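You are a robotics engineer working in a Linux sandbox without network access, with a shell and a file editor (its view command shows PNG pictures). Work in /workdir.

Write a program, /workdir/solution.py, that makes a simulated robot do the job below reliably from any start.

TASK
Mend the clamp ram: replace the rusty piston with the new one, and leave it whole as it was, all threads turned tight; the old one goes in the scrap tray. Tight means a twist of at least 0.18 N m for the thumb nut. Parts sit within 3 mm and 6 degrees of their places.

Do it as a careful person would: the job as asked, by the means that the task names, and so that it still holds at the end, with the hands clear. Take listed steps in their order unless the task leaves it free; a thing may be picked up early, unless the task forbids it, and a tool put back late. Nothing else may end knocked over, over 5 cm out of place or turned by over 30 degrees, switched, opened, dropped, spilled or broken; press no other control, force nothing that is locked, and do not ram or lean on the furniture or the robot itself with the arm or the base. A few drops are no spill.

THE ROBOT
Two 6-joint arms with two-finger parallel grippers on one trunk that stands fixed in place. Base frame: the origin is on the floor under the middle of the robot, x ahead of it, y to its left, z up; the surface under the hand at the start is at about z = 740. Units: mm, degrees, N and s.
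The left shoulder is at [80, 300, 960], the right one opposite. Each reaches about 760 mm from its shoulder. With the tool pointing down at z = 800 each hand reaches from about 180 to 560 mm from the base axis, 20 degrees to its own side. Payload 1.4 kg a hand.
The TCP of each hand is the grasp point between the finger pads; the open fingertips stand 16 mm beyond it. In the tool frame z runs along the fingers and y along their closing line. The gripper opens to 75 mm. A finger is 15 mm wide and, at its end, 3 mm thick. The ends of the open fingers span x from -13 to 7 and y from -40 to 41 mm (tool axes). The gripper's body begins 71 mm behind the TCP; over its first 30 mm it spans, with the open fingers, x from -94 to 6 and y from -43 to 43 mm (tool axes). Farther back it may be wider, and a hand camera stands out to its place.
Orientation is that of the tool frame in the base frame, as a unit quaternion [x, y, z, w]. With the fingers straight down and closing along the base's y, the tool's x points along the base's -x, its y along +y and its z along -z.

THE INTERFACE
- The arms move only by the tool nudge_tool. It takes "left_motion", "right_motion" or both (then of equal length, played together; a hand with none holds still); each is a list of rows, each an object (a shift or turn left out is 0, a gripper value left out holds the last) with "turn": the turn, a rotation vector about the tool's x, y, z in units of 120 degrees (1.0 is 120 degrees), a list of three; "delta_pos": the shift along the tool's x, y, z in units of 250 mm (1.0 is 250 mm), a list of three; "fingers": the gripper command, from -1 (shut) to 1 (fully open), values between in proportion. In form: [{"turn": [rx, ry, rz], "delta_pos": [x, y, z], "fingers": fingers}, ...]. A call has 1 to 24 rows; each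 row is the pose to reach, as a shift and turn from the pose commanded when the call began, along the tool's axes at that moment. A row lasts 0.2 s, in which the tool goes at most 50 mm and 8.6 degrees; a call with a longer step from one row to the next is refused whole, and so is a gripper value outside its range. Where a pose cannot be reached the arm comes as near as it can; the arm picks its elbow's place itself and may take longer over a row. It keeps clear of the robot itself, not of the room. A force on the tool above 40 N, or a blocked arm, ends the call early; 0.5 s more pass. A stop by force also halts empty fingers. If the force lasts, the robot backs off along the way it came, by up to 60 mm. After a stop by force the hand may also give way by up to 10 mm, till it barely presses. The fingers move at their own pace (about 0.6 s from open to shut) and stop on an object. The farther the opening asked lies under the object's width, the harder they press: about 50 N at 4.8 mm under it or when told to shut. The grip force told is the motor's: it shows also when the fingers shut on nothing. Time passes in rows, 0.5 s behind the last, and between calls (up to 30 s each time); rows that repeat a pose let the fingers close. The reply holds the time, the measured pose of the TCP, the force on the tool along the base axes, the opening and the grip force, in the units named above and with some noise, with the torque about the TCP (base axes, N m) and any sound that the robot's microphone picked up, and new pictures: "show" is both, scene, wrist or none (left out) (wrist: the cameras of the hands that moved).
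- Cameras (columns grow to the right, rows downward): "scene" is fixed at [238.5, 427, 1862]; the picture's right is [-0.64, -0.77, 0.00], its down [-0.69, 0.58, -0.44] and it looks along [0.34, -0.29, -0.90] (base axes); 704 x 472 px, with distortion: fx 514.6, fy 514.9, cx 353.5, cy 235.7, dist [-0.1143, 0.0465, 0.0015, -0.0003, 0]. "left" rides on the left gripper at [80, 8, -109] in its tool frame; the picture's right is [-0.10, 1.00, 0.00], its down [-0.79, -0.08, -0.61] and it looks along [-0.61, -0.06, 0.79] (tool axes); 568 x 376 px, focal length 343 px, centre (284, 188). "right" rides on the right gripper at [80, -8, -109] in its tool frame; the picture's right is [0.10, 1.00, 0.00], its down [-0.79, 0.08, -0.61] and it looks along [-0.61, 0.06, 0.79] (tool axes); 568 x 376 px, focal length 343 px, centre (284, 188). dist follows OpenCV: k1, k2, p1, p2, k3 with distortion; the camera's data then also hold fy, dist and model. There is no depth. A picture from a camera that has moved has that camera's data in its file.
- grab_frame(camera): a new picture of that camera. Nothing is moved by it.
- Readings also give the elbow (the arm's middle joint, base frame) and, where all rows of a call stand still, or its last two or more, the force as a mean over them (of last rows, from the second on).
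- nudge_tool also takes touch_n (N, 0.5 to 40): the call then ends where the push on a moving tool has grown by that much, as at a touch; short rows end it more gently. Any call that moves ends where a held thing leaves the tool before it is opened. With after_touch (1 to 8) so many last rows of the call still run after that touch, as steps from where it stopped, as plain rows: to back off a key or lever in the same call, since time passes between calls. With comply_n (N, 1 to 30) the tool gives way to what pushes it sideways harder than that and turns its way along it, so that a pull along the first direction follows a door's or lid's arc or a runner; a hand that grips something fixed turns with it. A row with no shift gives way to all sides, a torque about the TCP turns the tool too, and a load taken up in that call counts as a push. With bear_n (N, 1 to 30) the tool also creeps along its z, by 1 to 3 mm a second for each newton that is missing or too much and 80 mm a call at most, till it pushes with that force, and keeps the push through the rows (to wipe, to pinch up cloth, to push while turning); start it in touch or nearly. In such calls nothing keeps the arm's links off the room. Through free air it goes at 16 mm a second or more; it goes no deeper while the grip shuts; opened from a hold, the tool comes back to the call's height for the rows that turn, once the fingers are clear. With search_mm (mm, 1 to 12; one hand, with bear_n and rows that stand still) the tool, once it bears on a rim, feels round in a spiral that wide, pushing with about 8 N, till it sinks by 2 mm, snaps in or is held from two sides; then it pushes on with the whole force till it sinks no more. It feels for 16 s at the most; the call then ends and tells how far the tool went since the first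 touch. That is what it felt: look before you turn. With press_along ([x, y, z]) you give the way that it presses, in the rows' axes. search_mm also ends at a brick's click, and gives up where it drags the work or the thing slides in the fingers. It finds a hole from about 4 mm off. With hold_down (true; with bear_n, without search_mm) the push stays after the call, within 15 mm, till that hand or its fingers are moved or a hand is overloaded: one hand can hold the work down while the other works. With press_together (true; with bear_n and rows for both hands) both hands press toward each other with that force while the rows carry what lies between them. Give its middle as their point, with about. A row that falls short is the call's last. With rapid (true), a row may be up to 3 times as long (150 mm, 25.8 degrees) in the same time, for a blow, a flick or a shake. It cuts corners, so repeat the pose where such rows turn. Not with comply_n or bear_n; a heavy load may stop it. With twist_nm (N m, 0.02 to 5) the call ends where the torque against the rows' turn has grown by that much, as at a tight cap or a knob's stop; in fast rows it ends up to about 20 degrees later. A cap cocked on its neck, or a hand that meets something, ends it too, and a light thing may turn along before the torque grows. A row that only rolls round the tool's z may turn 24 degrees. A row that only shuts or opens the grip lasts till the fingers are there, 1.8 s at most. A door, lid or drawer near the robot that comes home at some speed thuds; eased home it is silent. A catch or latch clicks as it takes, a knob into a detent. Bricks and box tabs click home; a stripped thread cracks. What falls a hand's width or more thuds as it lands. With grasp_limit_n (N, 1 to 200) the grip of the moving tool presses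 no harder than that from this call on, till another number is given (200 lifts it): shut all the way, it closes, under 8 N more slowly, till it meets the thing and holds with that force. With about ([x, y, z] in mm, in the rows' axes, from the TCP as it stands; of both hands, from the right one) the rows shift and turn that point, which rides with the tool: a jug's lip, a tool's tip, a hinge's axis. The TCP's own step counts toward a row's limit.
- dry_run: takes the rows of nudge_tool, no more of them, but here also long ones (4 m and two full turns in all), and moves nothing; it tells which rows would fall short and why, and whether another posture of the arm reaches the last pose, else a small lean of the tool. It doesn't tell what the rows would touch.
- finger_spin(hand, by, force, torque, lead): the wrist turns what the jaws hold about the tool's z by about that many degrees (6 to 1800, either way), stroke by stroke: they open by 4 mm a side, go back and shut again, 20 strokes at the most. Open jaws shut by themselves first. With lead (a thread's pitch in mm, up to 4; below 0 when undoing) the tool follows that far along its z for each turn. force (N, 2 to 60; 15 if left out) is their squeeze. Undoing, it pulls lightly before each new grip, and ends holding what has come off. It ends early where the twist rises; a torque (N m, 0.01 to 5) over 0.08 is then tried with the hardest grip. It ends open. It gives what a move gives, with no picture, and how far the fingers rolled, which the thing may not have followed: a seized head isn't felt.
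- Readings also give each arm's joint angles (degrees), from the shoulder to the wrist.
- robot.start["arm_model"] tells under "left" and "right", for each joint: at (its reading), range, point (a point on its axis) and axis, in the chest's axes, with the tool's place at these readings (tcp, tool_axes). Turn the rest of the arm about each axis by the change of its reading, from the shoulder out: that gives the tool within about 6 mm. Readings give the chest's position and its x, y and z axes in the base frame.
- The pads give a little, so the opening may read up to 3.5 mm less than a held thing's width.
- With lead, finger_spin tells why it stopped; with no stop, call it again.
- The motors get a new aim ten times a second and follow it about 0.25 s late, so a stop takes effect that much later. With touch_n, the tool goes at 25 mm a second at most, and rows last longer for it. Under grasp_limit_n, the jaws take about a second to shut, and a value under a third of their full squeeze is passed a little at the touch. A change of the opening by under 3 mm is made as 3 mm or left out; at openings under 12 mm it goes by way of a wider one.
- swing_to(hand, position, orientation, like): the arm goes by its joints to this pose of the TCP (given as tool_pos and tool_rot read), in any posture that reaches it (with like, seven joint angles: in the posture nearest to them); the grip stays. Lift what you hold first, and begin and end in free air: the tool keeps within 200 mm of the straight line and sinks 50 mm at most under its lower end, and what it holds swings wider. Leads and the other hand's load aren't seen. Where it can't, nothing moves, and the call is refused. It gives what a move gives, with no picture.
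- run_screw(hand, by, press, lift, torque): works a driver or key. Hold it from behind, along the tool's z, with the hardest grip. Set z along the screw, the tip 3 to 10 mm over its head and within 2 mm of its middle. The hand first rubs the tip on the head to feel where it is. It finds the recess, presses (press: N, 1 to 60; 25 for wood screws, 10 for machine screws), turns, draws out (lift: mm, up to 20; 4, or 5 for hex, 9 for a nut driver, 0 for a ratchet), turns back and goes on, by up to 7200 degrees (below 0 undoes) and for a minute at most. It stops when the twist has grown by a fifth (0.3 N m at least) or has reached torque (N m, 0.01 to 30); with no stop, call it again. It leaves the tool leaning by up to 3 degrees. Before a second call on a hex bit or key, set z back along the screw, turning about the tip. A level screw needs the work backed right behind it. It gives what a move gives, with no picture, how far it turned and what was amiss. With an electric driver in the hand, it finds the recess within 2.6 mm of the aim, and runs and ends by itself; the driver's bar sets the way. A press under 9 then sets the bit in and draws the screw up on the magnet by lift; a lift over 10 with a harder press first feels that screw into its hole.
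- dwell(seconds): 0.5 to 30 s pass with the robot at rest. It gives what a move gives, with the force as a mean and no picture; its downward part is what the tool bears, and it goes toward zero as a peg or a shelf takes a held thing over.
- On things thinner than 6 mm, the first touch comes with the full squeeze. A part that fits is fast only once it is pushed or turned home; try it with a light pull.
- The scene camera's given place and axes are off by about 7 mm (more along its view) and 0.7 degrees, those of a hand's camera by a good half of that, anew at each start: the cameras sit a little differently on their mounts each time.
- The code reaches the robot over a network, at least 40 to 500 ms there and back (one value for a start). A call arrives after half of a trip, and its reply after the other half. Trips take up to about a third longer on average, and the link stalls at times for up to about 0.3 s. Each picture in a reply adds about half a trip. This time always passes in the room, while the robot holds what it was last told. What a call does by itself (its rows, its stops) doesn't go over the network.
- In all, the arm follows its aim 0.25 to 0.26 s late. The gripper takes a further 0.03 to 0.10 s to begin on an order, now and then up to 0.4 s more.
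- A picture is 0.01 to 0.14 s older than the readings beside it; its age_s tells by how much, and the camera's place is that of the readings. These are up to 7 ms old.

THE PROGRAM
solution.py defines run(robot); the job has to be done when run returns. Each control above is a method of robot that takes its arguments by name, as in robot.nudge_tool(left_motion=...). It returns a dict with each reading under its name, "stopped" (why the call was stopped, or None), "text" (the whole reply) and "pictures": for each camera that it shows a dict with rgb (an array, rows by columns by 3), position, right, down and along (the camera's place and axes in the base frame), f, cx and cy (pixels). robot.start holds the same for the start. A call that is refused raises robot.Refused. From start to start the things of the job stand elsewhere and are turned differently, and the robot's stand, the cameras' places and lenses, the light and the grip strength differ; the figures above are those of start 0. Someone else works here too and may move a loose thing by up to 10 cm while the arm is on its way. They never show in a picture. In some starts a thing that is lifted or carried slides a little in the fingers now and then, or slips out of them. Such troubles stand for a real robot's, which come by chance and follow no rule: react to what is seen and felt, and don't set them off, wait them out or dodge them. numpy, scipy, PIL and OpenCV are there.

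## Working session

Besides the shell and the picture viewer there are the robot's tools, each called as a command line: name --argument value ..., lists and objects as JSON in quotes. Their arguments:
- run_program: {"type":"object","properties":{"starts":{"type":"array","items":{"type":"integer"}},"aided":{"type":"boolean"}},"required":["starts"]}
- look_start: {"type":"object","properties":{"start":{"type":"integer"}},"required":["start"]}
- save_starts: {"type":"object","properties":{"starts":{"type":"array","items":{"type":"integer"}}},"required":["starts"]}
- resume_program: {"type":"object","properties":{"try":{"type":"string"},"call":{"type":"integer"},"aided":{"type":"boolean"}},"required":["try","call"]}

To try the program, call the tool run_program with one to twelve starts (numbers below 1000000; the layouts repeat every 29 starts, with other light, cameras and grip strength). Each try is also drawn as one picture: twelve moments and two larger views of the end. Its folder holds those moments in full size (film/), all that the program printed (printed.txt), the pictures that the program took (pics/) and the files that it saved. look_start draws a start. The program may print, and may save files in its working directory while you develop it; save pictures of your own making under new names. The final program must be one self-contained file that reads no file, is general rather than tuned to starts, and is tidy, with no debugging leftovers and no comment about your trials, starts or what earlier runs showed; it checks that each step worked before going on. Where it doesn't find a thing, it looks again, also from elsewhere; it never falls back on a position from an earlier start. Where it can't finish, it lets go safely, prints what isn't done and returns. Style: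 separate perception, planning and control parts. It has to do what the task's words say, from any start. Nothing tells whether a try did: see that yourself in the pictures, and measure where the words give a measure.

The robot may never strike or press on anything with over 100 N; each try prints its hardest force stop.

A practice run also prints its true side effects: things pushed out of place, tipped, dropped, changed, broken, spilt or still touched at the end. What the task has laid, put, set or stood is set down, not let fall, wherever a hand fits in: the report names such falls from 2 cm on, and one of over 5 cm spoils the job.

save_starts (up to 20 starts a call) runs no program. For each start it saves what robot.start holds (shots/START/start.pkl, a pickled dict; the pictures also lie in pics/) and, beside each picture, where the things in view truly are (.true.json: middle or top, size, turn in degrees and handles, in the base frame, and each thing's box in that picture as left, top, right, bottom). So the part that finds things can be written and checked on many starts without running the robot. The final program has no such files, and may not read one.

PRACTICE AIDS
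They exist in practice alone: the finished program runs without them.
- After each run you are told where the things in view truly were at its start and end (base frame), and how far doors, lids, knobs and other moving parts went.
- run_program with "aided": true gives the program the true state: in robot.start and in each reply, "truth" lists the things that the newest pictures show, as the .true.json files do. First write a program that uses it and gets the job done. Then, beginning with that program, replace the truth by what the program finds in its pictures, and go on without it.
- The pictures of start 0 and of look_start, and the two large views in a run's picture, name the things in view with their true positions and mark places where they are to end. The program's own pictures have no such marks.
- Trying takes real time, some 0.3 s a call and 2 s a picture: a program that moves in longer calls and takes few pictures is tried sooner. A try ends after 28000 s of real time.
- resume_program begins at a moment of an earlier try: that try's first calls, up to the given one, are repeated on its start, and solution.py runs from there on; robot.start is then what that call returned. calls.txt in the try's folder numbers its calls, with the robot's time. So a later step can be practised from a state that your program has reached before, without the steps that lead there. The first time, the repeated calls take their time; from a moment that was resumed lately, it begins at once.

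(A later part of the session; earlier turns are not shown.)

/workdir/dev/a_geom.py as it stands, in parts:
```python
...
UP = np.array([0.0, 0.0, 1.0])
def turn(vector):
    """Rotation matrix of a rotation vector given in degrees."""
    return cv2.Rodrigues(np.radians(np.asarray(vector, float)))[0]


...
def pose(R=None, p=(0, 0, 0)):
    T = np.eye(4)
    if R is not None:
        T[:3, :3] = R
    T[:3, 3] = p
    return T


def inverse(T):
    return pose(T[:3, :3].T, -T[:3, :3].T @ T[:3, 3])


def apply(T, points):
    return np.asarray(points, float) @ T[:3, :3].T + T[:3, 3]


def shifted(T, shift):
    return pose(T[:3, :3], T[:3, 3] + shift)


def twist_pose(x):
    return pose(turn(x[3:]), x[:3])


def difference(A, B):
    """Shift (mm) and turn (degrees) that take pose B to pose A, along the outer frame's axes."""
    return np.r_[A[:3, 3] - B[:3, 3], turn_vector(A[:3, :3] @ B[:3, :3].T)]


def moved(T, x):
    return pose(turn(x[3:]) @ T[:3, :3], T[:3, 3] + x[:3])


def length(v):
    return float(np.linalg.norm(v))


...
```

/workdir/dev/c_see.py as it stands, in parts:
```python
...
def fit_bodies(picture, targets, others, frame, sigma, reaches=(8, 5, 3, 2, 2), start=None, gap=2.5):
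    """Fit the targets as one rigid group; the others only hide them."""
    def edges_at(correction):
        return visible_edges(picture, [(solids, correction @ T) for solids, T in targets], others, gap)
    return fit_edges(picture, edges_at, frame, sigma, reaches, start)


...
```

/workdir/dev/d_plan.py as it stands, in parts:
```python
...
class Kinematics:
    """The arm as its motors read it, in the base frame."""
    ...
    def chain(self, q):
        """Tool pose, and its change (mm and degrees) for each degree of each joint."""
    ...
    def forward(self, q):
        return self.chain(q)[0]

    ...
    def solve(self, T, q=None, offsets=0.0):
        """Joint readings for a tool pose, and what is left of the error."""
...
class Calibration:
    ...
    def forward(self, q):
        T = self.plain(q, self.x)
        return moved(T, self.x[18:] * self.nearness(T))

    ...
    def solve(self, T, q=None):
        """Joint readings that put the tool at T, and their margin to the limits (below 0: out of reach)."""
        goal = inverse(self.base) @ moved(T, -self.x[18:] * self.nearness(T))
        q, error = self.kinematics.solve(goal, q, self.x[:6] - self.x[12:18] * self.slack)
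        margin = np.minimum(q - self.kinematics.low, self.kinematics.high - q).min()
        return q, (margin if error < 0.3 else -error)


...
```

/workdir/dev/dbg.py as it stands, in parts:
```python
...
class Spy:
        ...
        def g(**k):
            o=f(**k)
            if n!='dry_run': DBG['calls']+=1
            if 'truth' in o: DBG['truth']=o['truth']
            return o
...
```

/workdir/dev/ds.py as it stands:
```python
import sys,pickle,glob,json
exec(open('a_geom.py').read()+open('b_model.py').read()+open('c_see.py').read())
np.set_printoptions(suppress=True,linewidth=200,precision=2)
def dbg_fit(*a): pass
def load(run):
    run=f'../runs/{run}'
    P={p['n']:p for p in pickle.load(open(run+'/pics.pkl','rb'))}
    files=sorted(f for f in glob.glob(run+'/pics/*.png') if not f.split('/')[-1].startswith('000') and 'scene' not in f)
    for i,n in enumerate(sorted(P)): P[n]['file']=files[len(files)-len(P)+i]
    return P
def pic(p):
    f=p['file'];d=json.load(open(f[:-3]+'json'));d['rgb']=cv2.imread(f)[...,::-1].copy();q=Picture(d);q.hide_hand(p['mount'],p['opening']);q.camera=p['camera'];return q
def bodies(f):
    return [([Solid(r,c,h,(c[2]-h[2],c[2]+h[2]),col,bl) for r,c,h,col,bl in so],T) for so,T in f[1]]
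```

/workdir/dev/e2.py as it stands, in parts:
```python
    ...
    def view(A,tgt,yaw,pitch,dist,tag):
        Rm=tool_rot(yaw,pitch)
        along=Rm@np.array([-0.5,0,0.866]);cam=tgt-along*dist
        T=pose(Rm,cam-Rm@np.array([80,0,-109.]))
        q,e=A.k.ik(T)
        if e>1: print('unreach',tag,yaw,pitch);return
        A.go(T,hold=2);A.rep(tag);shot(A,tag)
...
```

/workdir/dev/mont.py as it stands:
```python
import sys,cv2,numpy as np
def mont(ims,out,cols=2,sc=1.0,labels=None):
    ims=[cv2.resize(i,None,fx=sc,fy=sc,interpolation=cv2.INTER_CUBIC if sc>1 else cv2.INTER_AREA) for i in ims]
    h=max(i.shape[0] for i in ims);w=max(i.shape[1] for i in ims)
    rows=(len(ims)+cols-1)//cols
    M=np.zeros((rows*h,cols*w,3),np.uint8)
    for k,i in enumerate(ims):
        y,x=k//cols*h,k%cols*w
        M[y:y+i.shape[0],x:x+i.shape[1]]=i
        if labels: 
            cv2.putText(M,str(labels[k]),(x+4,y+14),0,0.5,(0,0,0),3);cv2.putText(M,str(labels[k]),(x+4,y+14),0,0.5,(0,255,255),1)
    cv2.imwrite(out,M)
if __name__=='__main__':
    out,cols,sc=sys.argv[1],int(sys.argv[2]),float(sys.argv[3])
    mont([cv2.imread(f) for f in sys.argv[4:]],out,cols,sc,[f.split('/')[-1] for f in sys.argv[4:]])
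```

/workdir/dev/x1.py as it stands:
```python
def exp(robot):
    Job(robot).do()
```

View /tmp/a.png

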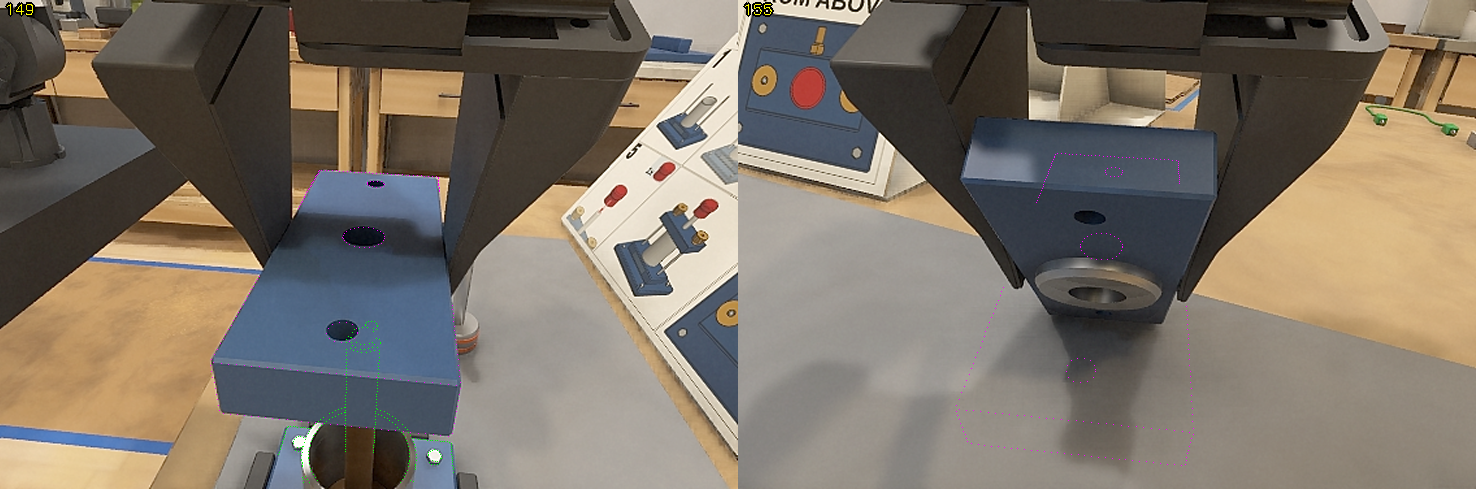

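```bash
cd /workdir; sed -n 870,1000p runs/024_start38/printed.txt | cut -c1-170 | grep -v "fit ram "
```

```text
PICK left thumb nut left 15.56 0.0 tilt 0.0
[355] 711.3 l nudge 23   p [-59.7 216.8 133.7] F [1.  0.6 2.4] Tz -0.06 w 71.9 0.1  
   sight left [ 1.39  1.01 -1.88  0.38 -0.17 -0.12]
[356]   fit left thumb nut 0.97 94 [ 0.73  0.17  1.28  0.65  0.63 10.  ]
      true left thumb nut [-10. 231.   8.] 84.0 0 mine [-10.8 230.4   8.2] -74.44 0.0
[357] 714.8 l nudge 11  47.4 p [-11.7 231.1  50.8] F [-5.2 -1.7  0.8] Tz -0.05 w 47.9 0.0  
[358]   fit left thumb nut 1.0 99 [0.38 0.1  0.68 0.58 0.56 9.99]
      true left thumb nut [-10. 231.   8.] 84.0 0 mine [ -9.7 231.5   8.4] -74.43 0.0
      settle [ 0.01 -0.14 -0.01 -0.19  0.28 -0.14]
[359] 717.2 l nudge 6   p [-14.1 231.4  20.2] F [-1.4 -1.1  1.6] Tz 0.03 w 47.9 0.1  
[360]   fit left thumb nut 0.99 100 [ 0.38  0.1   0.54  0.58  0.53 10.  ]
      true left thumb nut [-10. 231.   8.] 84.0 0 mine [ -9.5 231.6   8.5] -74.43 0.0
      settle [ 2.97 -0.38  1.58  0.07 -0.7  -0.24]
[361] 718.5 l nudge 1   p [-12.5 230.1  20.1] F [-2.6 -0.5 -1.1] Tz -0.0 w 47.9 0.1  
      settle [ 1.58 -0.86  1.81 -0.03 -0.28 -0.08]
[362] 719.5 l nudge 1   p [-12.7 231.7  20.3] F [-1.   0.4 -0.4] Tz 0.02 w 47.9 0.0  
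      settle [ 1.4  -0.63  1.44 -0.04 -0.27 -0.05]
[363] 720.4 l nudge 1   p [-11.3 231.   21.7] F [ 6.7  2.8 -2.4] Tz -0.06 w 47.9 0.1  
      settle [ 0.14  0.1   0.15  0.15 -0.03 -0.02]
[364] 721.9 l nudge 2  0 p [-10.7 230.6  21.1] F [ 4.   2.3 -0.2] Tz -0.02 w 23.8 54.7  
[365] 723.6 l nudge 5   p [-12.6 229.9  32.3] F [ 2.6  0.5 -1.8] Tz 0.0 w 23.8 54.8  
   lift lag [-1.26 -1.11 -2.83 -0.02  0.17 -0.12] drift [-2.49 -0.77 11.17 -0.07  0.41 -0.03]
[366]   fit left thumb nut 0.93 57 [0.48 0.13 0.71 0.66 0.75 1.02]
   hold change [ 0.46 -1.24  0.75 -0.09  0.11 -0.01]
      true left thumb nut [-10. 229.  20.] 85.0 0 mine [-10.8 229.4  19.6] -74.61 0.48
[367] 729.4 l nudge 22   p [  0.1  44.1 168.5] F [6.1 0.8 0.9] Tz -0.05 w 23.8 54.8  
[368]   fit left thumb nut 0.91 52 [0.43 0.11 0.6  0.63 0.64 1.04]
   hold change [ 0.17  0.22 -0.14  0.36 -0.16 -0.  ]
      true left thumb nut [ -3.  47. 155.] 162.0 2 mine [  1.8  46.6 156.1] -0.19 0.36
      settle [ -1.83  -1.68 -11.22  -0.3    0.19   0.  ]
[369] 731.1 l nudge 2   p [ -1.5  42.5 158.5] F [5.4 0.4 1. ] Tz -0.06 w 23.8 54.9  
      settle [-0.09  0.09 -1.22 -0.17  0.34  0.08]
[370]   fit left thumb nut 0.79 48 [0.43 0.13 0.61 0.63 0.62 1.06]
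   hold change [-0.02 -0.08  0.11  0.15 -0.05 -0.  ]
      true left thumb nut [ -5.  46. 145.] 162.0 2 mine [ -0.2  45.  146.1] -0.25 0.38
      settle [ 0.14 -0.04 -4.29 -0.3   0.23 -0.  ]
[371] 732.7 l nudge 1   p [ -1.1  42.2 156.5] F [-6.9  0.6 -1.7] Tz 0.02 w 23.8 54.7  
      settle [-0.35  0.66 -2.48 -0.09  0.23 -0.39]
[372] 733.8 l nudge 1   p [ -1.9  44.2 152.9] F [-8.6  0.5 -3.1] Tz 0.06 w 23.8 55.3  
      settle [ 1.02  0.18  1.06 -0.24 -0.39 -0.24]
[373] 734.9 l nudge 1   p [ -2.1  41.7 153.8] F [ 1.5 -0.3 -0.2] Tz 0.01 w 23.8 55.4  
      settle [ 0.45  0.16  0.59 -0.23 -0.13 -0.25]
[374] 737.0 l nudge 7   p [ -1.8  43.3 147.9] F [ 4.4 -0.6  6.8] Tz 0.09 w 23.8 54.7  
   lower [-0.55 -0.29  0.09 -0.1   0.06] lag [-0.41  0.51 10.8 ]
[375] 738.0 l nudge 1   p [ -1.9  42.4 148.3] F [ 0.8 -0.6  4.3] Tz 0.05 w 23.8 55.2  
[376] 741.1 l nudge 12   p [ -2.1  42.2 148.1] F [-0.2  0.7  2.8] Tz 0.05 w 23.8 55.3  
   wiggle 1 [-0.38  0.23  0.06 -0.23 -0.64]
[377] 742.0 l nudge 1   p [ -1.9  41.8 148.1] F [-3.2  0.2  2.2] Tz -0.0 w 23.8 54.9  
[378] 745.1 l nudge 12   p [ -1.8  42.5 148.3] F [-3.   0.7  2.5] Tz -0.01 w 23.8 54.7  
   wiggle 1.6 [-0.36 -0.63  0.13 -0.16 -0.09]
[379] 746.1 l nudge 1   p [ -1.6  42.1 148.3] F [-5.7  0.   2.9] Tz -0.05 w 23.8 55.3  
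[380] 749.2 l nudge 12   p [  0.8  44.1 148.3] F [ 0.8 -0.6  2.7] Tz 0.01 w 23.8 55.0  
   wiggle 2.2 [ 2.3  -0.28 -0.03 -0.09 -0.23]
MISFIT left thumb nut 16.2
[381] 750.4 l nudge 2   p [  0.4  42.8 148.6] F [-1.6  0.2 -2.7] Tz 0.04 w 23.8 54.7  
[382] 755.4 r nudge 21   p [  17.4 -223.3  207.5] F [-3.5 -1.  -0.6] Tz -0.0 w 33.3 0.0  
[383]   fit left thumb nut 0.74 45 [0.44 0.13 0.62 0.63 0.62 1.08]
   hold change [-0.04 -0.07  0.16  0.16  0.01 -0.  ]
      true left thumb nut [ -3.  46. 136.] 162.0 1 mine [  1.8  45.2 136.4] 0.18 0.2
   sight right [ 1.48  1.01  3.19 -0.83  0.05  0.21]
[384]   fit left thumb nut 0.29 7 [0.64 0.32 0.55 0.66 0.7  1.09]
[384]   fit left thumb nut 0.38 10 [3.88 0.67 1.05 1.   4.67 1.  ]
[384]   fit left thumb nut 0.16 4 [3.9  0.69 1.23 1.   3.74 1.  ]
[384]   fit left thumb nut 0.44 7 [3.89 0.69 1.12 1.   5.28 1.  ]
[384]   fit left thumb nut 0.26 9 [3.89 0.67 1.04 1.   4.08 1.  ]
   hold change [ 0.    0.05 -0.12  0.05  0.02  0.  ]
      true left thumb nut [ -3.  46. 136.] 162.0 1 mine [  1.8  45.2 136.4] 0.18 0.2
      settle [-1.8  -0.23  8.44 -0.19  0.06  0.  ]
[385] 758.0 l nudge 1   p [ -4.8  43.8 151.9] F [ 0.3 -0.3 -2.3] Tz 0.01 w 23.8 55.8  
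      settle [ 4.01 -0.99  5.09 -0.   -0.88 -0.03]
[386] 759.0 l nudge 1   p [  0.2  42.9 158.8] F [-2.6 -1.3 -2.3] Tz 0.03 w 23.8 55.0  
      settle [-1.99 -0.03 -1.73  0.26  0.69 -0.06]
[387]   fit left thumb nut 0.78 47 [0.44 0.13 0.61 0.63 0.6  1.09]
   hold change [ 0.01  0.03  0.    0.08 -0.02  0.  ]
      true left thumb nut [ -3.  46. 146.] 162.0 1 mine [  1.7  45.4 146.8] 0.24 0.64
   sight right [ 0.43  0.57  2.42 -0.58 -0.05  0.11]
[388]   fit left thumb nut 0.17 7 [0.64 0.32 0.54 0.66 0.69 1.11]
[388]   fit left thumb nut 0.39 14 [3.84 0.66 0.91 0.99 2.63 1.  ]
[388]   fit left thumb nut 0.46 16 [3.84 0.65 0.93 0.99 2.87 1.  ]
[388]   fit left thumb nut 0.16 3 [3.91 0.68 1.42 1.   5.47 1.  ]
[388]   fit left thumb nut 0.39 15 [3.85 0.66 0.93 0.99 2.82 1.  ]
   hold change [ 0.16 -0.84 -4.63  0.42  0.06  0.  ]
      true left thumb nut [ -3.  46. 146.] 162.0 1 mine [  1.7  45.4 146.8] 0.24 0.64
      settle [-1.84 -0.39 -4.93  0.15  0.62 -0.  ]
[389] 761.8 l nudge 1   p [  0.3  40.8 159.1] F [-9.2  1.2 -1.2] Tz -0.03 w 23.8 55.1  
      settle [-2.24  0.31 -5.33  0.17  0.65  0.23]
[390] 762.8 l nudge 1   p [ -0.3  42.7 156.5] F [-1.3  0.5  0.4] Tz -0.03 w 23.8 55.1  
      settle [-0.93  0.23 -2.61  0.11  0.06 -0.05]
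[391] 763.7 l nudge 1   p [ -2.3  43.1 151.9] F [-6.  -0.6 -0.6] Tz 0.02 w 23.8 55.6  
      settle [ 1.21 -0.06  2.09 -0.02 -0.94  0.07]
[392] 764.6 l nudge 1   p [  0.3  43.3 153.2] F [ 1.1 -0.9 -1.1] Tz 0.04 w 23.8 54.6  
      settle [-1.48  0.29  0.99  0.06 -0.33 -0.3 ]
[393] 765.7 l nudge 1   p [ -2.4  42.  153.5] F [ 1.2 -0.3 -2.3] Tz 0.01 w 23.8 54.9  
      settle [ 1.36 -0.02  0.5  -0.   -0.93 -0.22]
[394] 766.6 l nudge 1   p [  0.8  42.5 153.8] F [ 3.  -0.4 -1. ] Tz -0.0 w 23.8 55.1  
      settle [-2.45  0.44  0.22  0.07 -0.06 -0.16]
[395] 768.7 l nudge 7   p [ -0.4  42.9 148. ] F [4.7 0.5 3.7] Tz 0.05 w 23.8 55.4  
   lower [ 1.44 -0.35  0.13 -0.21 -1.05] lag [ 1.01  0.   11.06]
[396] 769.7 l nudge 1   p [  0.3  43.6 148.1] F [2.8 1.7 3.7] Tz 0.06 w 23.8 54.7  
[397] 772.8 l nudge 12   p [ -0.4  42.3 148.4] F [ 1.5 -0.2  2.2] Tz 0.01 w 23.8 55.1  
   wiggle 1 [ 1.43 -0.16  0.28 -0.18 -0.52]
[398] 773.8 l nudge 1   p [ -0.6  42.  147.9] F [-6.4  0.8  1.5] Tz -0.04 w 23.8 54.9  
[399] 777.1 l nudge 12   p [ -1.   42.8 148. ] F [-1.1  1.1  3.5] Tz -0.05 w 23.8 54.6  
   wiggle 1.6 [ 0.5  -0.4   0.07 -0.05 -0.35]
[400] 778.0 l nudge 1   p [ -1.   42.6 148.1] F [-4.9  0.8  2.4] Tz -0.01 w 23.8 55.2  
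[401] 781.2 l nudge 12   p [ -0.7  43.3 148.4] F [5.4 0.7 3.5] Tz 0.01 w 23.8 54.5  
   wiggle 2.2 [ 0.71 -1.37  0.2   0.09 -0.1 ]
MISFIT left thumb nut 16.2
[402] 782.3 l nudge 2   p [ -0.6  41.9 148.7] F [ 1.5 -0.  -2. ] Tz 0.02 w 23.8 55.3  
[403]   fit left thumb nut 0.72 43 [0.45 0.13 0.62 0.64 0.62 1.11]
   hold change [-0.03 -0.05  0.11  0.05  0.02 -0.  ]
      true left thumb nut [ -4.  46. 136.] 163.0 1 mine [  0.8  43.9 136.6] 0.35 0.16
   sight right [-0.35  0.88  2.34 -0.54  0.05 -0.06]
[404]   fit left thumb nut 0.3 6 [0.65 0.32 0.57 0.67 0.71 1.13]
[404]   fit left thumb nut 0.4 10 [3.73 0.55 1.08 0.99 4.7  1.  ]
[404]   fit left thumb nut 0.24 5 [3.91 0.7  1.1  1.   3.08 1.  ]
[404]   fit left thumb nut 0.5 7 [3.88 0.68 1.18 1.   5.43 1.  ]
[404]   fit left thumb nut 0.2 7 [3.76 0.56 1.12 1.   5.31 1.  ]
   hold change [-0.12  0.79  4.59 -0.35 -0.02  0.  ]
```

```bash
cd /workdir; grep -E "^\[(368|370|383|384|387)\] +fit ram" runs/024_start38/printed.txt; cd dev; python3 ov.py 024_start38 1.3 2 - 368 368r 370 384
```

```text
[368]   fit ram 0.14 23 [0.75 0.67 1.91 0.47 0.33 0.61]
[370]   fit ram 0.2 29 [0.31 0.65 1.66 0.25 0.24 0.48]
[383]   fit ram 0.09 12 [0.53 0.95 2.54 0.52 0.45 0.77]
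[384]   fit ram 0.77 392 [0.54 0.74 0.57 0.14 0.1  0.13]
[387]   fit ram 0.07 11 [0.89 0.97 2.63 0.6  0.33 0.76]
```

View /tmp/a.png

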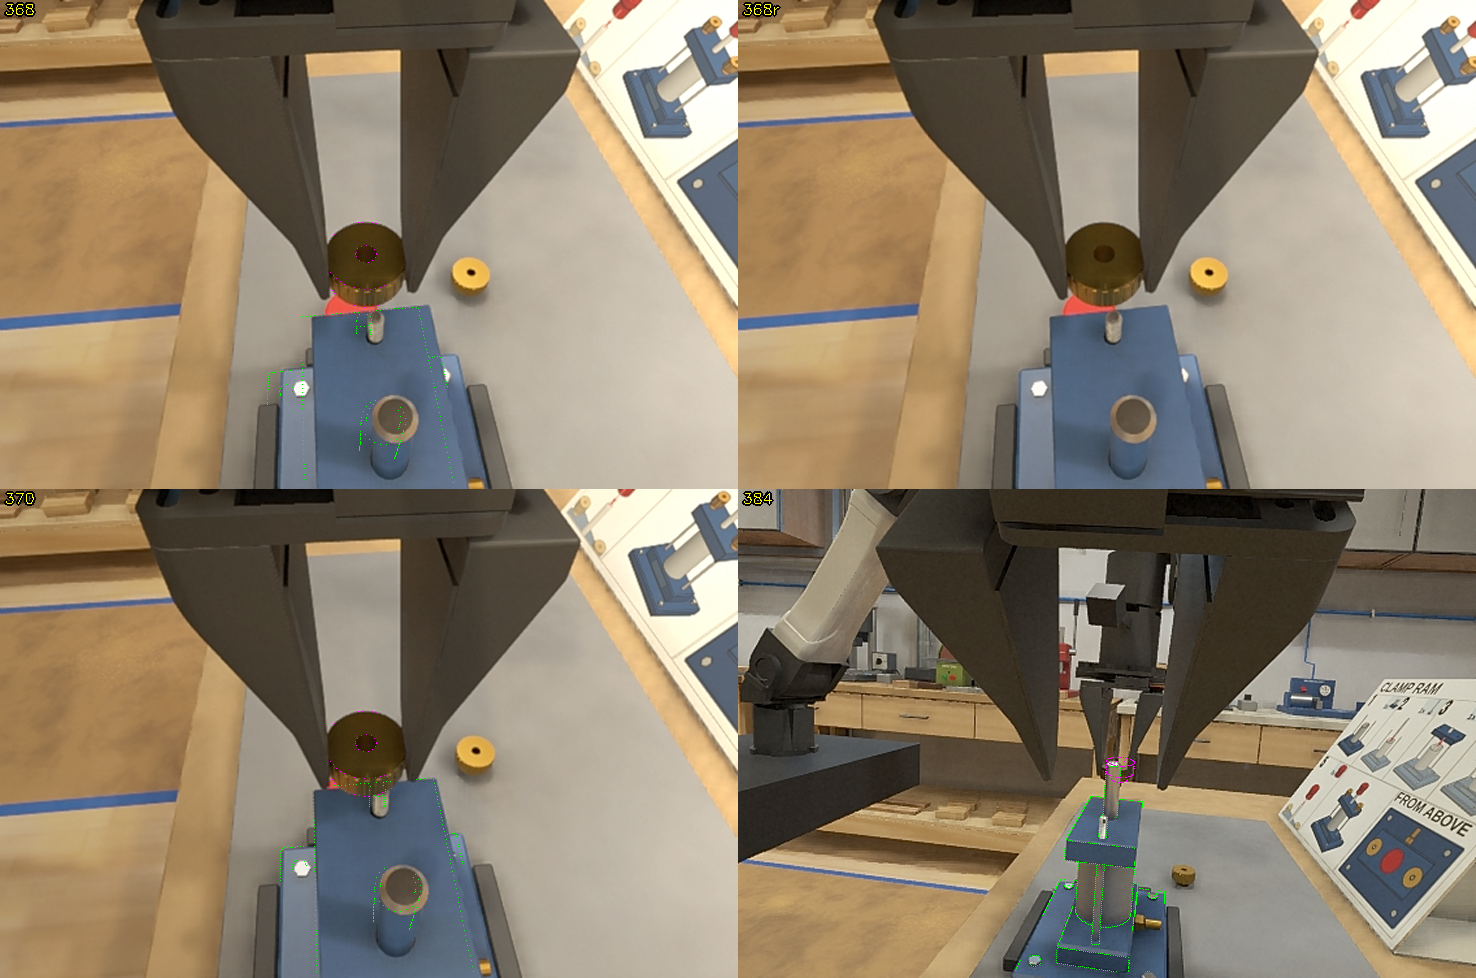

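```bash
cd /workdir; sed -n 1190,1226p runs/024_start38/printed.txt | cut -c1-150 | grep -v "settle"; echo ....; sed -n 484,530p runs/024_start38/printed.txt | cut -c1-150
```

```text
[479] 903.2 l nudge 1   p [ -1.8  43.7 159.2] F [-3.8 -0.4 -2.5] Tz 0.01 w 23.8 55.3  
[480]   fit ram 0.1 14 [0.58 0.85 2.48 0.52 0.41 0.75]
[480]   fit left thumb nut 0.83 50 [0.39 0.12 0.58 0.64 0.62 1.15]
   hold change [-0.01 -0.07  0.07 -0.08 -0.01  0.  ]
      true left thumb nut [ -5.  46. 145.] 164.0 2 mine [ -0.2  44.8 145.5] 0.03 0.15
[481]   fit ram 0.72 400 [0.53 0.74 0.55 0.15 0.1  0.13]
   sight right [-0.11  0.7   0.81 -0.24 -0.01 -0.  ]
[481]   fit left thumb nut 0.18 7 [0.62 0.32 0.51 0.67 0.7  1.16]
[481]   fit left thumb nut 0.33 12 [3.85 0.57 0.99 0.98 3.08 1.  ]
[481]   fit left thumb nut 0.49 17 [3.82 0.48 1.03 0.98 3.11 1.  ]
[481]   fit left thumb nut 0.49 19 [3.86 0.64 0.87 0.92 2.14 1.  ]
[481]   fit left thumb nut 0.42 14 [3.86 0.53 0.98 0.99 3.14 1.  ]
   hold change [ -0.06  -0.68 -10.52   0.82   0.04  -0.  ]
      true left thumb nut [ -5.  46. 145.] 164.0 2 mine [ -0.2  44.  135. ] 0.02 0.7
[482] 905.7 l nudge 1   p [ -1.3  43.4 165.1] F [ 7.5 -1.6  0.7] Tz 0.04 w 23.8 55.3  
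[483] 906.7 l nudge 1   p [ -0.8  44.7 166.4] F [ 3.8 -0.1  0.2] Tz 0.03 w 23.8 55.1  
[484] 907.8 l nudge 1   p [ -2.   45.1 167.6] F [-5.5  0.4 -2.6] Tz 0.08 w 23.8 55.0  
[485] 909.9 l nudge 7   p [ -0.1  45.  152.5] F [ 2.1 -0.4  1.5] Tz 0.05 w 23.8 54.8  
   lower [ 1.85  0.56 -7.62 -0.06 -0.46] lag [1.22 0.31 3.03]
[486] 911.6 l nudge 5   p [  0.5  45.2 150.1] F [ 6.2 -0.1  6.6] Tz 0.09 w 23.8 55.2  
   lower [ 2.21  0.27 -0.2  -0.45 -0.54] lag [1.89 0.51 9.79]
[487] 912.8 l nudge 2   p [  0.5  45.3 150.5] F [-1.1 -0.9 -0.5] Tz 0.02 w 23.8 55.0  
[488] 914.1 l nudge 2  47.4 p [  0.8  45.7 150.6] F [-1.8  0.9  0.7] Tz 0.02 w 47.5 0.0  
[489] 915.8 l nudge 5   p [  1.   45.2 177.4] F [ 0.4  0.2 -2.7] Tz -0.01 w 47.5 0.0  
[490]   fit ram 0.75 430 [0.52 0.73 0.55 0.15 0.1  0.13]
   sight right [ 0.24  0.59  0.79 -0.24  0.09  0.04]
[490]   fit left thumb nut 0.27 12 [0.63 1.   0.69 0.98 0.97 1.  ]
   LEVEL left thumb nut None
      true left thumb nut [-13.  45. 124.] 65.0 90 mine [  0.   45.  125.7] 0.0 0.0
Setback: the left thumb nut is not seen in its place
[491] 917.8 r nudge 2   p [  15.8 -223.9  205.9] F [-11.6  -1.9  -3.3] Tz -0.07 w 33.3 0.0  
....
      settle [-1.92  1.12 -2.22  0.04  0.12  0.23]
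[214] 479.8 l nudge 1   p [ -5.4   3.6 214.1] F [ 4.2 -0.2 -0. ] Tz -0.02 w 11.2 55.1  
      settle [ 0.    0.88  1.56 -0.02 -0.19  0.29]
[215]   fit ram 0.42 16 [2.64 2.07 2.96 0.74 0.84 0.99]
[215]   fit new piston 0.92 150 [0.38 0.13 0.43 0.51 0.28 0.84]
   hold change [-0.32 -0.2  -0.51 -0.07 -0.   -0.05]
      true new piston [ -1.   5. 168.] -134.0 1 mine [ -0.4  -0.6 166.5] -105.38 0.34
[216]   fit ram 0.76 299 [0.66 0.89 1.09 0.2  0.13 0.15]
   sight right [-0.15 -2.04  0.86  0.2  -0.15  0.03]
[216]   fit new piston 0.57 150 [0.29 0.31 0.25 0.54 0.24 0.86]
[216]   fit new piston 0.89 229 [0.52 0.66 0.45 0.74 0.32 0.91]
[216]   fit new piston 0.64 163 [0.55 0.68 0.5  0.88 0.38 0.96]
[216]   fit new piston 0.32 76 [0.73 0.69 0.59 0.9  0.55 0.92]
[216]   fit new piston 0.36 93 [0.64 0.69 0.49 0.84 0.66 0.97]
   hold change [-0.24 -0.06  5.44  0.11  0.69  0.02]
      true new piston [ -1.   5. 168.] -134.0 1 mine [  0.1  -0.8 171.9] -105.36 1.03
      settle [ 1.    0.66 -5.94 -0.09 -1.03 -0.  ]
[217] 482.7 l nudge 1   p [ -6.5   2.4 207. ] F [ 4.7 -1.4 -0.3] Tz 0.03 w 11.2 55.1  
      settle [ 0.17  0.35  0.77  0.01 -0.39  0.06]
[218] 484.9 l nudge 7   p [ -5.9   3.  204.9] F [ 3.  -1.5  4.6] Tz 0.0 w 11.2 55.4  
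   lower [ 3.39 -0.54  3.48 -0.36 -1.27] lag [ 0.92 -0.29 14.27]
[219] 485.8 l nudge 1   p [ -5.7   3.  204.7] F [-5.7  1.6 -0.8] Tz 0.08 w 11.2 55.0  
[220] 488.9 l nudge 12   p [ -5.7   3.5 204.9] F [ 2.  -0.8  2.4] Tz -0.01 w 11.2 54.8  
   wiggle 1 [ 3.06 -1.33  3.47 -0.22 -1.03]
[221] 489.9 l nudge 1   p [ -5.    2.9 204.5] F [-2.7  0.1  1.8] Tz 0.0 w 11.2 54.7  
[222] 493.0 l nudge 12   p [ -5.2   0.5 204.2] F [-1.3  0.   1.7] Tz -0.06 w 11.2 54.9  
   wiggle 1.6 [ 3.08 -0.61  2.65  0.17 -0.41]
[223] 494.0 l nudge 1   p [ -4.5   4.  204.6] F [ 3.9 -1.8  3.4] Tz 0.01 w 11.2 55.3  
[224] 497.1 l nudge 12   p [ -4.6   2.3 204.8] F [ 4.7 -2.3  2.2] Tz 0.01 w 11.2 55.1  
   wiggle 2.2 [ 3.01 -1.44  3.11 -0.18 -0.49]
MISFIT new piston 66.0
[225] 498.2 l nudge 2   p [ -4.8   2.4 205.2] F [ 5.4 -2.  -0.1] Tz 0.02 w 11.2 55.3  
[226]   fit ram 0.39 19 [1.59 1.05 1.27 0.68 0.82 0.98]
[226]   fit new piston 0.84 138 [0.35 0.11 0.39 0.56 0.27 0.86]
   hold change [-3.51  1.42 -1.67  0.68  1.28  0.1 ]
      true new piston [  2.   4. 159.] -134.0 1 mine [  0.5  -0.5 161.2] -105.45 0.76
[227]   fit ram 0.73 274 [0.68 0.94 0.98 0.19 0.14 0.15]
   sight right [-0.38 -0.97 -0.44  0.08  0.07 -0.08]
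[227]   fit new piston 0.81 185 [0.28 0.3  0.23 0.59 0.25 0.88]
   hold change [ 3.2  -0.11  1.22 -0.03 -0.88 -0.05]
      true new piston [  2.   4. 159.] -134.0 1 mine [  2.7  -0.5 162.5] -105.5 0.51
      settle [-3.    0.05  6.54 -0.43  0.27 -0.  ]
[228] 500.3 l nudge 1   p [ -7.7   3.7 211.5] F [ 3.9 -1.   0.4] Tz 0.04 w 11.2 54.9  
      settle [-0.61 -1.13 -0.5  -0.35  0.63 -0.06]
[229]   fit ram 0.35 17 [2.35 1.9  3.4  0.71 0.82 0.98]
[229]   fit new piston 0.88 141 [0.34 0.11 0.37 0.59 0.26 0.88]
   hold change [-3.71  0.27 -0.83  0.19  1.42  0.05]
```

```bash
cd /workdir/dev; cat > s1.py <<'EOF'
# collect sightings: q, slack, tool, cov, load
exec(open('ds.py').read())
import os,re
out={}
for run in sorted(os.listdir('../runs')):
    if run[:3] not in ('022','024','023'): continue
    P=load(run);L=pickle.load(open(f'../runs/{run}/log.pkl','rb'))
    S=[]
    for n in sorted(P):
        p=P[n];f=[f for f in p['fits'] if f[0]=='ram']
        if not f or f[-1][2]<0.5 or f[-1][3]<80: continue
        q=pic(p);B=bodies(f[-1]);view=B[0][1]
        held=[g for g in p['fits'] if g[0]!='ram' and p['opening']<52 and length((p['mount']@g[1][0][1])[:3,3])<130 and g[2]>.5]
        frame=pose(view[:3,:3],inverse(p['mount'])[:3,3])
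        fit=fit_bodies(q,B,bodies(held[-1]) if held else [],frame,[4,4,4,1,1,1],(2,2))
        tool=inverse(fit.correction@view)@inverse(p['mount'])
        ls=[l for l in L if l[1]==p['hand'] and l[0]<n]
        S.append(dict(n=n,hand=p['hand'],q=p['q'],tool=tool,cov=fit.covariance,held=held[-1][0] if held else None,log=[(l[0],l[2],l[4]) for l in ls[-8:]],slack=ls[-1][11] if ls else np.zeros(6),pred=p['camera']@inverse(p['mount']),found=fit.found))
    out[run]=S;print(run,len(S),flush=True)
pickle.dump(out,open('sight.pkl','wb'))
EOF
time python3 s1.py; ls ../runs/024_start38/ ; python3 -c "
import pickle;s=pickle.load(open('../shots/0/start.pkl','rb'));t=pickle.load(open('../shots/9/start.pkl','rb'));print(s['arm_model']['left']);print(t['arm_model']['left']['point'],t['chest position'])"
```

```text
022_start0 38
022_start1 109
022_start12 111
022_start17 94
022_start24 46
022_start7 65
023_start12 25
023_start7 65
024_start29 28
024_start34 72
024_start38 88
024_start42 62
calls.txt
ck_10.pkl
ck_11.pkl
ck_12.pkl
ck_13.pkl
ck_14.pkl
ck_15.pkl
ck_16.pkl
ck_7.pkl
ck_8.pkl
ck_9.pkl
film
film.png
log.pkl
pics
pics.pkl
printed.txt
solution.py
{'at': [-0.03, 26.77, 0.0, 93.29, 60.0, 90.37, -0.32], 'range': [[-148.0, 173.0], [-88.0, 118.0], [0.0, 0.0], [2.0, 175.0], [-88.0, 88.0], [2.0, 178.0], [-118.0, 118.0]], 'point': [[60.0, 300.0, -40.9], [80.0, 300.0, 0.0], [80.0, 300.0, 0.0], [198.9, 300.1, 235.7], [441.0, 300.2, 164.9], [480.4, 300.2, 90.9], [440.9, 300.4, 55.6]], 'axis': [[0.0, 0.0, -1.0], [-0.0005, 1.0, 0.0], [0.0, 0.0, 0.0], [-0.0005, 1.0, 0.0], [-0.0005, 1.0, 0.0], [1.0, 0.0005, -0.001], [0.001, -0.0064, 1.0]], 'slides': [False, False, False, False, False, False, False], 'tcp': [396.8, 301.5, -75.3], 'tool_axes': [[-1.0, 0.0051, 0.0011], [0.0051, 1.0, 0.0064],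 [-0.001, 0.0064, -1.0]]}
[[60.0, 300.0, -40.9], [80.0, 300.1, 0.0], [80.0, 300.1, 0.0], [198.7, 300.7, 235.8], [441.2, 301.9, 166.5], [480.2, 302.2, 92.3], [440.5, 301.7, 57.2]] [0.1, -0.2, 960.0]
real	1m17.409s
user	1m15.735s
sys	0m0.583s
```

```bash
cd /workdir/dev; cat > s2.py <<'EOF'
exec(open('ds.py').read()+'\n'+open('d_plan.py').read())
import json
D=pickle.load(open('sight.pkl','rb'))
MASS={'ram head':.55,'rusty piston':.29,'new piston':.29,'rubber pad':.02,'left thumb nut':.05,'right thumb nut':.05,None:0}
def feats(K,s):
    # per-sighting linearisation helpers
    q=s['q'];T,J=K.chain(q)
    R,p,pts,ax=np.eye(3),np.zeros(3),np.empty((6,3)),np.empty((6,3))
    for i in range(6):
        pts[i],ax[i]=R@K.points[i]+p,R@K.axes[i];R=R@turn(K.axes[i]*(q[i]-K.rest[i]));p=pts[i]-R@K.points[i]
    def tau(x,upto): 
        t=np.einsum('ij,ij->i',ax,np.cross(x-pts,-UP))/1000*9.81;t[upto:]=0;return t
    own=1.2*tau((pts[1]+pts[2])/2,2)+1.0*tau((pts[2]+pts[3])/2,3)+.5*tau(pts[4],4)+.9*tau(apply(T,[-35,0,-110]),6)
    return own,tau(T[:3,3],6)*MASS[s['held']],pts,ax
def run(name,hand,cfg):
    S=[s for s in D[name] if s['hand']==hand]
    if len(S)<6: return []
    st=pickle.load(open(f"../shots/{int(name.split('start')[1])%29}/start.pkl",'rb'));K=Kinematics(st,hand)
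    nominal=S[0]['tool']@inverse(K.forward(S[0]['q']));nominal=pose(p=nominal[:3,3]*[1,1,0]-752*UP)
    L=np.array(cfg.get('local',[.5,.5,.5,.15,.15,.15]))
    sig=np.r_[2,2,2,3,3,3,60,60,15,1,1,5,np.full(6,.05),L,cfg.get('tool',np.zeros(6)),cfg.get('own',np.zeros(6)),cfg.get('load',np.zeros(6)),cfg.get('scale',np.zeros(6)),cfg.get('link',np.zeros(6)),cfg.get('both',np.zeros(6))]+1e-6
    x=np.zeros(len(sig));x[12:18]=[.12,.04,.02,.05,.06,.06];x[54:60]=cfg.get('both0',0);P=np.diag(sig**2);seen=np.eye(4);out=[]
    for s in S:
        own,load,pts,ax=feats(K,s)
        def f(x):
            q=s['q']+x[:6]-x[12:18]*s['slack']+x[30:36]*own+x[36:42]*load+x[42:48]*(s['q']-K.rest)+x[54:60]*(own+load)
            T=K.forward(q)
            T=shifted(T,x[48]*(pts[2]-pts[1])/264+x[49]*(pts[3]-pts[2])/250+x[50]*ax[1]+x[51]*ax[4])
            return moved(twist_pose(x[6:12])@nominal@T@twist_pose(x[24:30]),x[18:24])
        a=difference(s['tool'],seen);near=np.exp(-(length(a[:3])/150)**2-(length(a[3:])/60)**2)
        keep=np.ones(len(x));keep[18:24]=.9*near
        prior=x=x*keep;P=P*np.outer(keep,keep)+np.diag((1-keep**2)*sig**2)
        act=np.where(sig>1e-5)[0]
        for it in range(3 if len(out)<3 else 1):
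            now=f(x);H=np.zeros((6,len(x)))
            for i in act:
                d=np.zeros(len(x));d[i]=sig[i]*.003;H[:,i]=difference(f(x+d),now)/d[i]
            Sx=H@P@H.T+s['cov']+np.diag((L/4)**2)
            if it==0: r=difference(s['tool'],now);nis=r@np.linalg.solve(Sx,r)
            G=P@H.T@np.linalg.inv(Sx);x=prior+G@(difference(s['tool'],now)+H@(x-prior))
        P=P-G@H@P;seen=s['tool'];out.append((s['n'],near,r,np.sqrt(np.diag(s['cov'])),nis,np.linalg.slogdet(Sx)[1]))
    if cfg.get('show'): print(name,hand,len(S),*[x[a:a+6] for a in cfg['show']])
    return out[3:]
def ev(label,cfg):
    R=[o for n in D for h in ('left','right') for o in run(n,h,cfg)]
    good=[o for o in R if o[3][:3].max()<.6];far=[o for o in good if o[1]<.5]
    e=lambda X:(np.sqrt(np.mean([length(o[2][:3])**2 for o in X])).round(2),np.percentile([length(o[2][:3]) for o in X],[50,90,99]),np.sqrt(np.mean([length(o[2][3:])**2 for o in X])).round(2))
    print(label,'all',len(good),*e(good),'far',len(far),*e(far),'nll',np.mean([min(o[4],40)+o[5] for o in R]).round(2),'nis',np.median([o[4] for o in R]).round(1),flush=True)
if __name__=='__main__':
    tool=[1,1,1,.5,.5,.5];own=[0,.1,.2,.5,.5,.5];load=[0,.1,.2,.5,.5,.5]
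    ev('base',{});ev('tool',{'tool':tool});ev('own',{'own':own});ev('load',{'load':load});ev('both',{'both':own});ev('scale',{'scale':[.01]*6});ev('link',{'link':[1.5,1.5,1.5,1.5,0,0]})
    ev('all',{'tool':tool,'both':own,'scale':[.01]*6,'link':[1.5,1.5,1.5,1.5,0,0],'show':(24,54,42,48)})
EOF
time python3 s2.py
```

```text
base all 385 5.28 [ 1.24  3.34 30.28] 1.47 far 134 7.87 [ 1.48  7.56 36.97] 2.01 nll -0.04 nis 7.4
tool all 385 5.29 [ 1.2   3.41 30.3 ] 1.48 far 134 7.85 [ 1.46  6.51 37.01] 2.03 nll -0.62 nis 6.9
own all 385 5.28 [ 1.2   3.18 30.67] 1.5 far 134 7.88 [ 1.43  7.34 37.16] 2.05 nll -0.51 nis 6.7
load all 385 5.27 [ 1.23  3.4  30.28] 1.47 far 134 7.86 [ 1.48  7.54 36.96] 2.01 nll -0.03 nis 7.3
both all 385 5.27 [ 1.17  3.28 30.74] 1.5 far 134 7.87 [ 1.42  7.32 37.11] 2.05 nll -0.49 nis 6.7
scale all 385 5.3 [ 1.2   3.45 30.03] 1.5 far 134 7.92 [ 1.4   7.85 37.21] 2.05 nll -0.32 nis 6.7
link all 385 5.16 [ 1.21  3.19 30.45] 1.47 far 134 7.73 [ 1.41  5.26 36.96] 2.02 nll -0.2 nis 7.2
022_start0 left 21 [ 0.29 -0.25 -0.69 -0.16 -0.12  0.1 ] [0.   0.02 0.05 0.2  0.18 0.  ] [-0.    0.01 -0.    0.   -0.01 -0.  ] [ 0.68  0.66 -1.42 -0.04  0.    0.  ]
022_start0 right 17 [ 0.17  0.32 -0.44  0.16 -0.07 -0.07] [ 0.    0.03 -0.14 -0.19  0.03  0.  ] [-0.01  0.01  0.   -0.   -0.    0.  ] [ 0.02 -0.14 -0.83 -1.06  0.    0.  ]
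022_start1 left 86 [ 0.47  0.05 -0.16 -0.04 -0.16  0.08] [0.   0.02 0.08 0.8  0.19 0.02] [ 0.  0. -0.  0. -0. -0.] [ 0.35 -0.35 -1.17 -0.89  0.    0.  ]
022_start1 right 23 [-1.23  0.5  -0.15  0.31  0.17 -0.18] [0.   0.04 0.13 0.13 0.11 0.01] [ 0.  0. -0.  0. -0.  0.] [ 0.34  0.25 -0.89  0.48  0.    0.  ]
022_start12 left 87 [ 0.09 -0.19  1.24  0.12 -0.11 -0.  ] [0.   0.05 0.02 0.95 0.8  0.02] [-0.   -0.    0.    0.   -0.01 -0.  ] [-1.11 -1.32  0.86  0.39  0.    0.  ]
022_start12 right 24 [-0.97  0.26  0.46  0.3   0.19 -0.1 ] [0.   0.07 0.14 0.15 0.22 0.01] [ 0.01  0.    0.    0.   -0.01  0.01] [ 0.3  -0.24  0.04  0.85  0.    0.  ]
022_start17 left 74 [ 0.06 -0.31 -0.18  0.09 -0.16 -0.05] [ 0.    0.02 -0.    0.51  0.27 -0.04] [ 0.    0.    0.    0.   -0.01  0.  ] [ 0.83 -0.89 -1.4  -0.53  0.    0.  ]
022_start17 right 20 [-0.13 -0.04 -0.03 -0.06  0.21 -0.05] [ 0.    0.04 -0.08  0.11 -0.03  0.  ] [ 0.  0. -0.  0.  0.  0.] [ 0.04  0.09  0.09 -0.26  0.    0.  ]
022_start24 left 27 [ 0.21 -0.31  0.02 -0.13 -0.11 -0.01] [ 0.    0.04  0.07  0.37 -0.1   0.01] [-0.    0.    0.   -0.01  0.   -0.  ] [ 1.36 -0.09  0.47 -0.19  0.    0.  ]
022_start24 right 19 [-0.57 -0.57 -0.21  0.2  -0.13  0.08] [ 0.    0.03 -0.02  0.17  0.19 -0.  ] [ 0.01  0.   -0.    0.   -0.    0.01] [-0.3  -0.89  0.12 -0.17  0.    0.  ]
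022_start7 left 39 [-0.31  0.02 -0.38 -0.03 -0.06 -0.09] [ 0.    0.05 -0.03  0.54 -0.03  0.  ] [-0.01 -0.   -0.   -0.   -0.01 -0.  ] [ 1.44  2.01  2.08 -0.08  0.    0.  ]
022_start7 right 26 [-1.2   0.78 -0.51  0.33  0.14 -0.03] [ 0.   -0.01  0.13  0.02  0.2  -0.  ] [-0.    0.01 -0.    0.   -0.    0.  ] [0.34 0.54 1.71 0.27 0.   0.  ]
023_start12 left 22 [-1.14  0.44 -0.49  0.07 -0.05 -0.12] [0.   0.06 0.24 0.86 0.18 0.  ] [-0. -0.  0.  0. -0.  0.] [-0.39  0.21  1.4  -0.56  0.    0.  ]
023_start7 left 27 [ 0.03  0.15 -0.85  0.01  0.09 -0.09] [ 0.    0.04  0.05  0.45 -0.33 -0.03] [-0.01 -0.   -0.    0.01 -0.01  0.  ] [-0.25  1.26 -0.34 -0.52  0.    0.  ]
023_start7 right 38 [-0.72  0.29  0.31  0.16 -0.14  0.02] [ 0.    0.02  0.16  0.05 -0.3   0.  ] [-0.    0.01 -0.   -0.01  0.    0.  ] [ 0.32  0.73  0.62 -0.64  0.    0.  ]
024_start29 left 25 [ 2.35 -0.83  5.74 -0.53 -0.45 -0.06] [ 0.    0.18 -0.8  -1.25 -0.62  0.29] [ 0.08 -0.01 -0.03 -0.07 -0.02  0.  ] [-3.77 -7.25  8.56 -4.92  0.    0.  ]
024_start34 left 46 [-0.57 -0.02 -0.06 -0.07 -0.   -0.01] [ 0.   -0.    0.13  0.48  0.19  0.01] [-0.    0.01  0.    0.   -0.   -0.  ] [ 0.13 -0.71 -0.42 -0.78  0.    0.  ]
024_start34 right 26 [ 0.02  0.12 -0.71  0.13 -0.21 -0.04] [ 0.    0.05 -0.01  0.19  0.36 -0.  ] [-0.    0.    0.    0.   -0.02  0.  ] [ 0.8  -0.8   0.55  0.13  0.    0.  ]
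024_start38 left 41 [-4.21  1.3   1.48 -1.17 -0.92 -0.33] [ 0.   -0.01  0.04  0.19  0.38  0.01] [ 0.    0.   -0.    0.   -0.01  0.  ] [ 0.96  0.41  0.47 -1.38  0.    0.  ]
024_start38 right 47 [ 0.25  0.72  1.08 -0.02 -0.12 -0.  ] [ 0.    0.03  0.43 -1.04  0.15  0.01] [-0.   -0.01  0.02 -0.   -0.01 -0.  ] [ 1.26 -0.52  0.6  -1.12  0.    0.  ]
024_start42 left 34 [ 3.29  2.17 11.92 -0.56 -1.54  0.05] [ 0.    0.46 -1.3  -0.45  0.97  0.63] [ 0.09 -0.    0.06 -0.01 -0.13  0.03] [-18.78 -30.    27.4  -30.32   0.     0.  ]
024_start42 right 28 [-3.72  1.37 -1.26  0.32 -0.39 -0.62] [ 0.    0.06 -0.05  0.55 -0.69  0.05] [ 0.05  0.03 -0.02 -0.03 -0.02  0.01] [-17.46   1.69  -7.42   1.66   0.     0.  ]
all all 385 5.05 [ 1.22  3.34 29.22] 1.49 far 134 7.6 [ 1.41  5.23 37.25] 2.06 nll -0.87 nis 5.9
real	0m53.477s
user	0m53.342s
sys	0m0.183s
```

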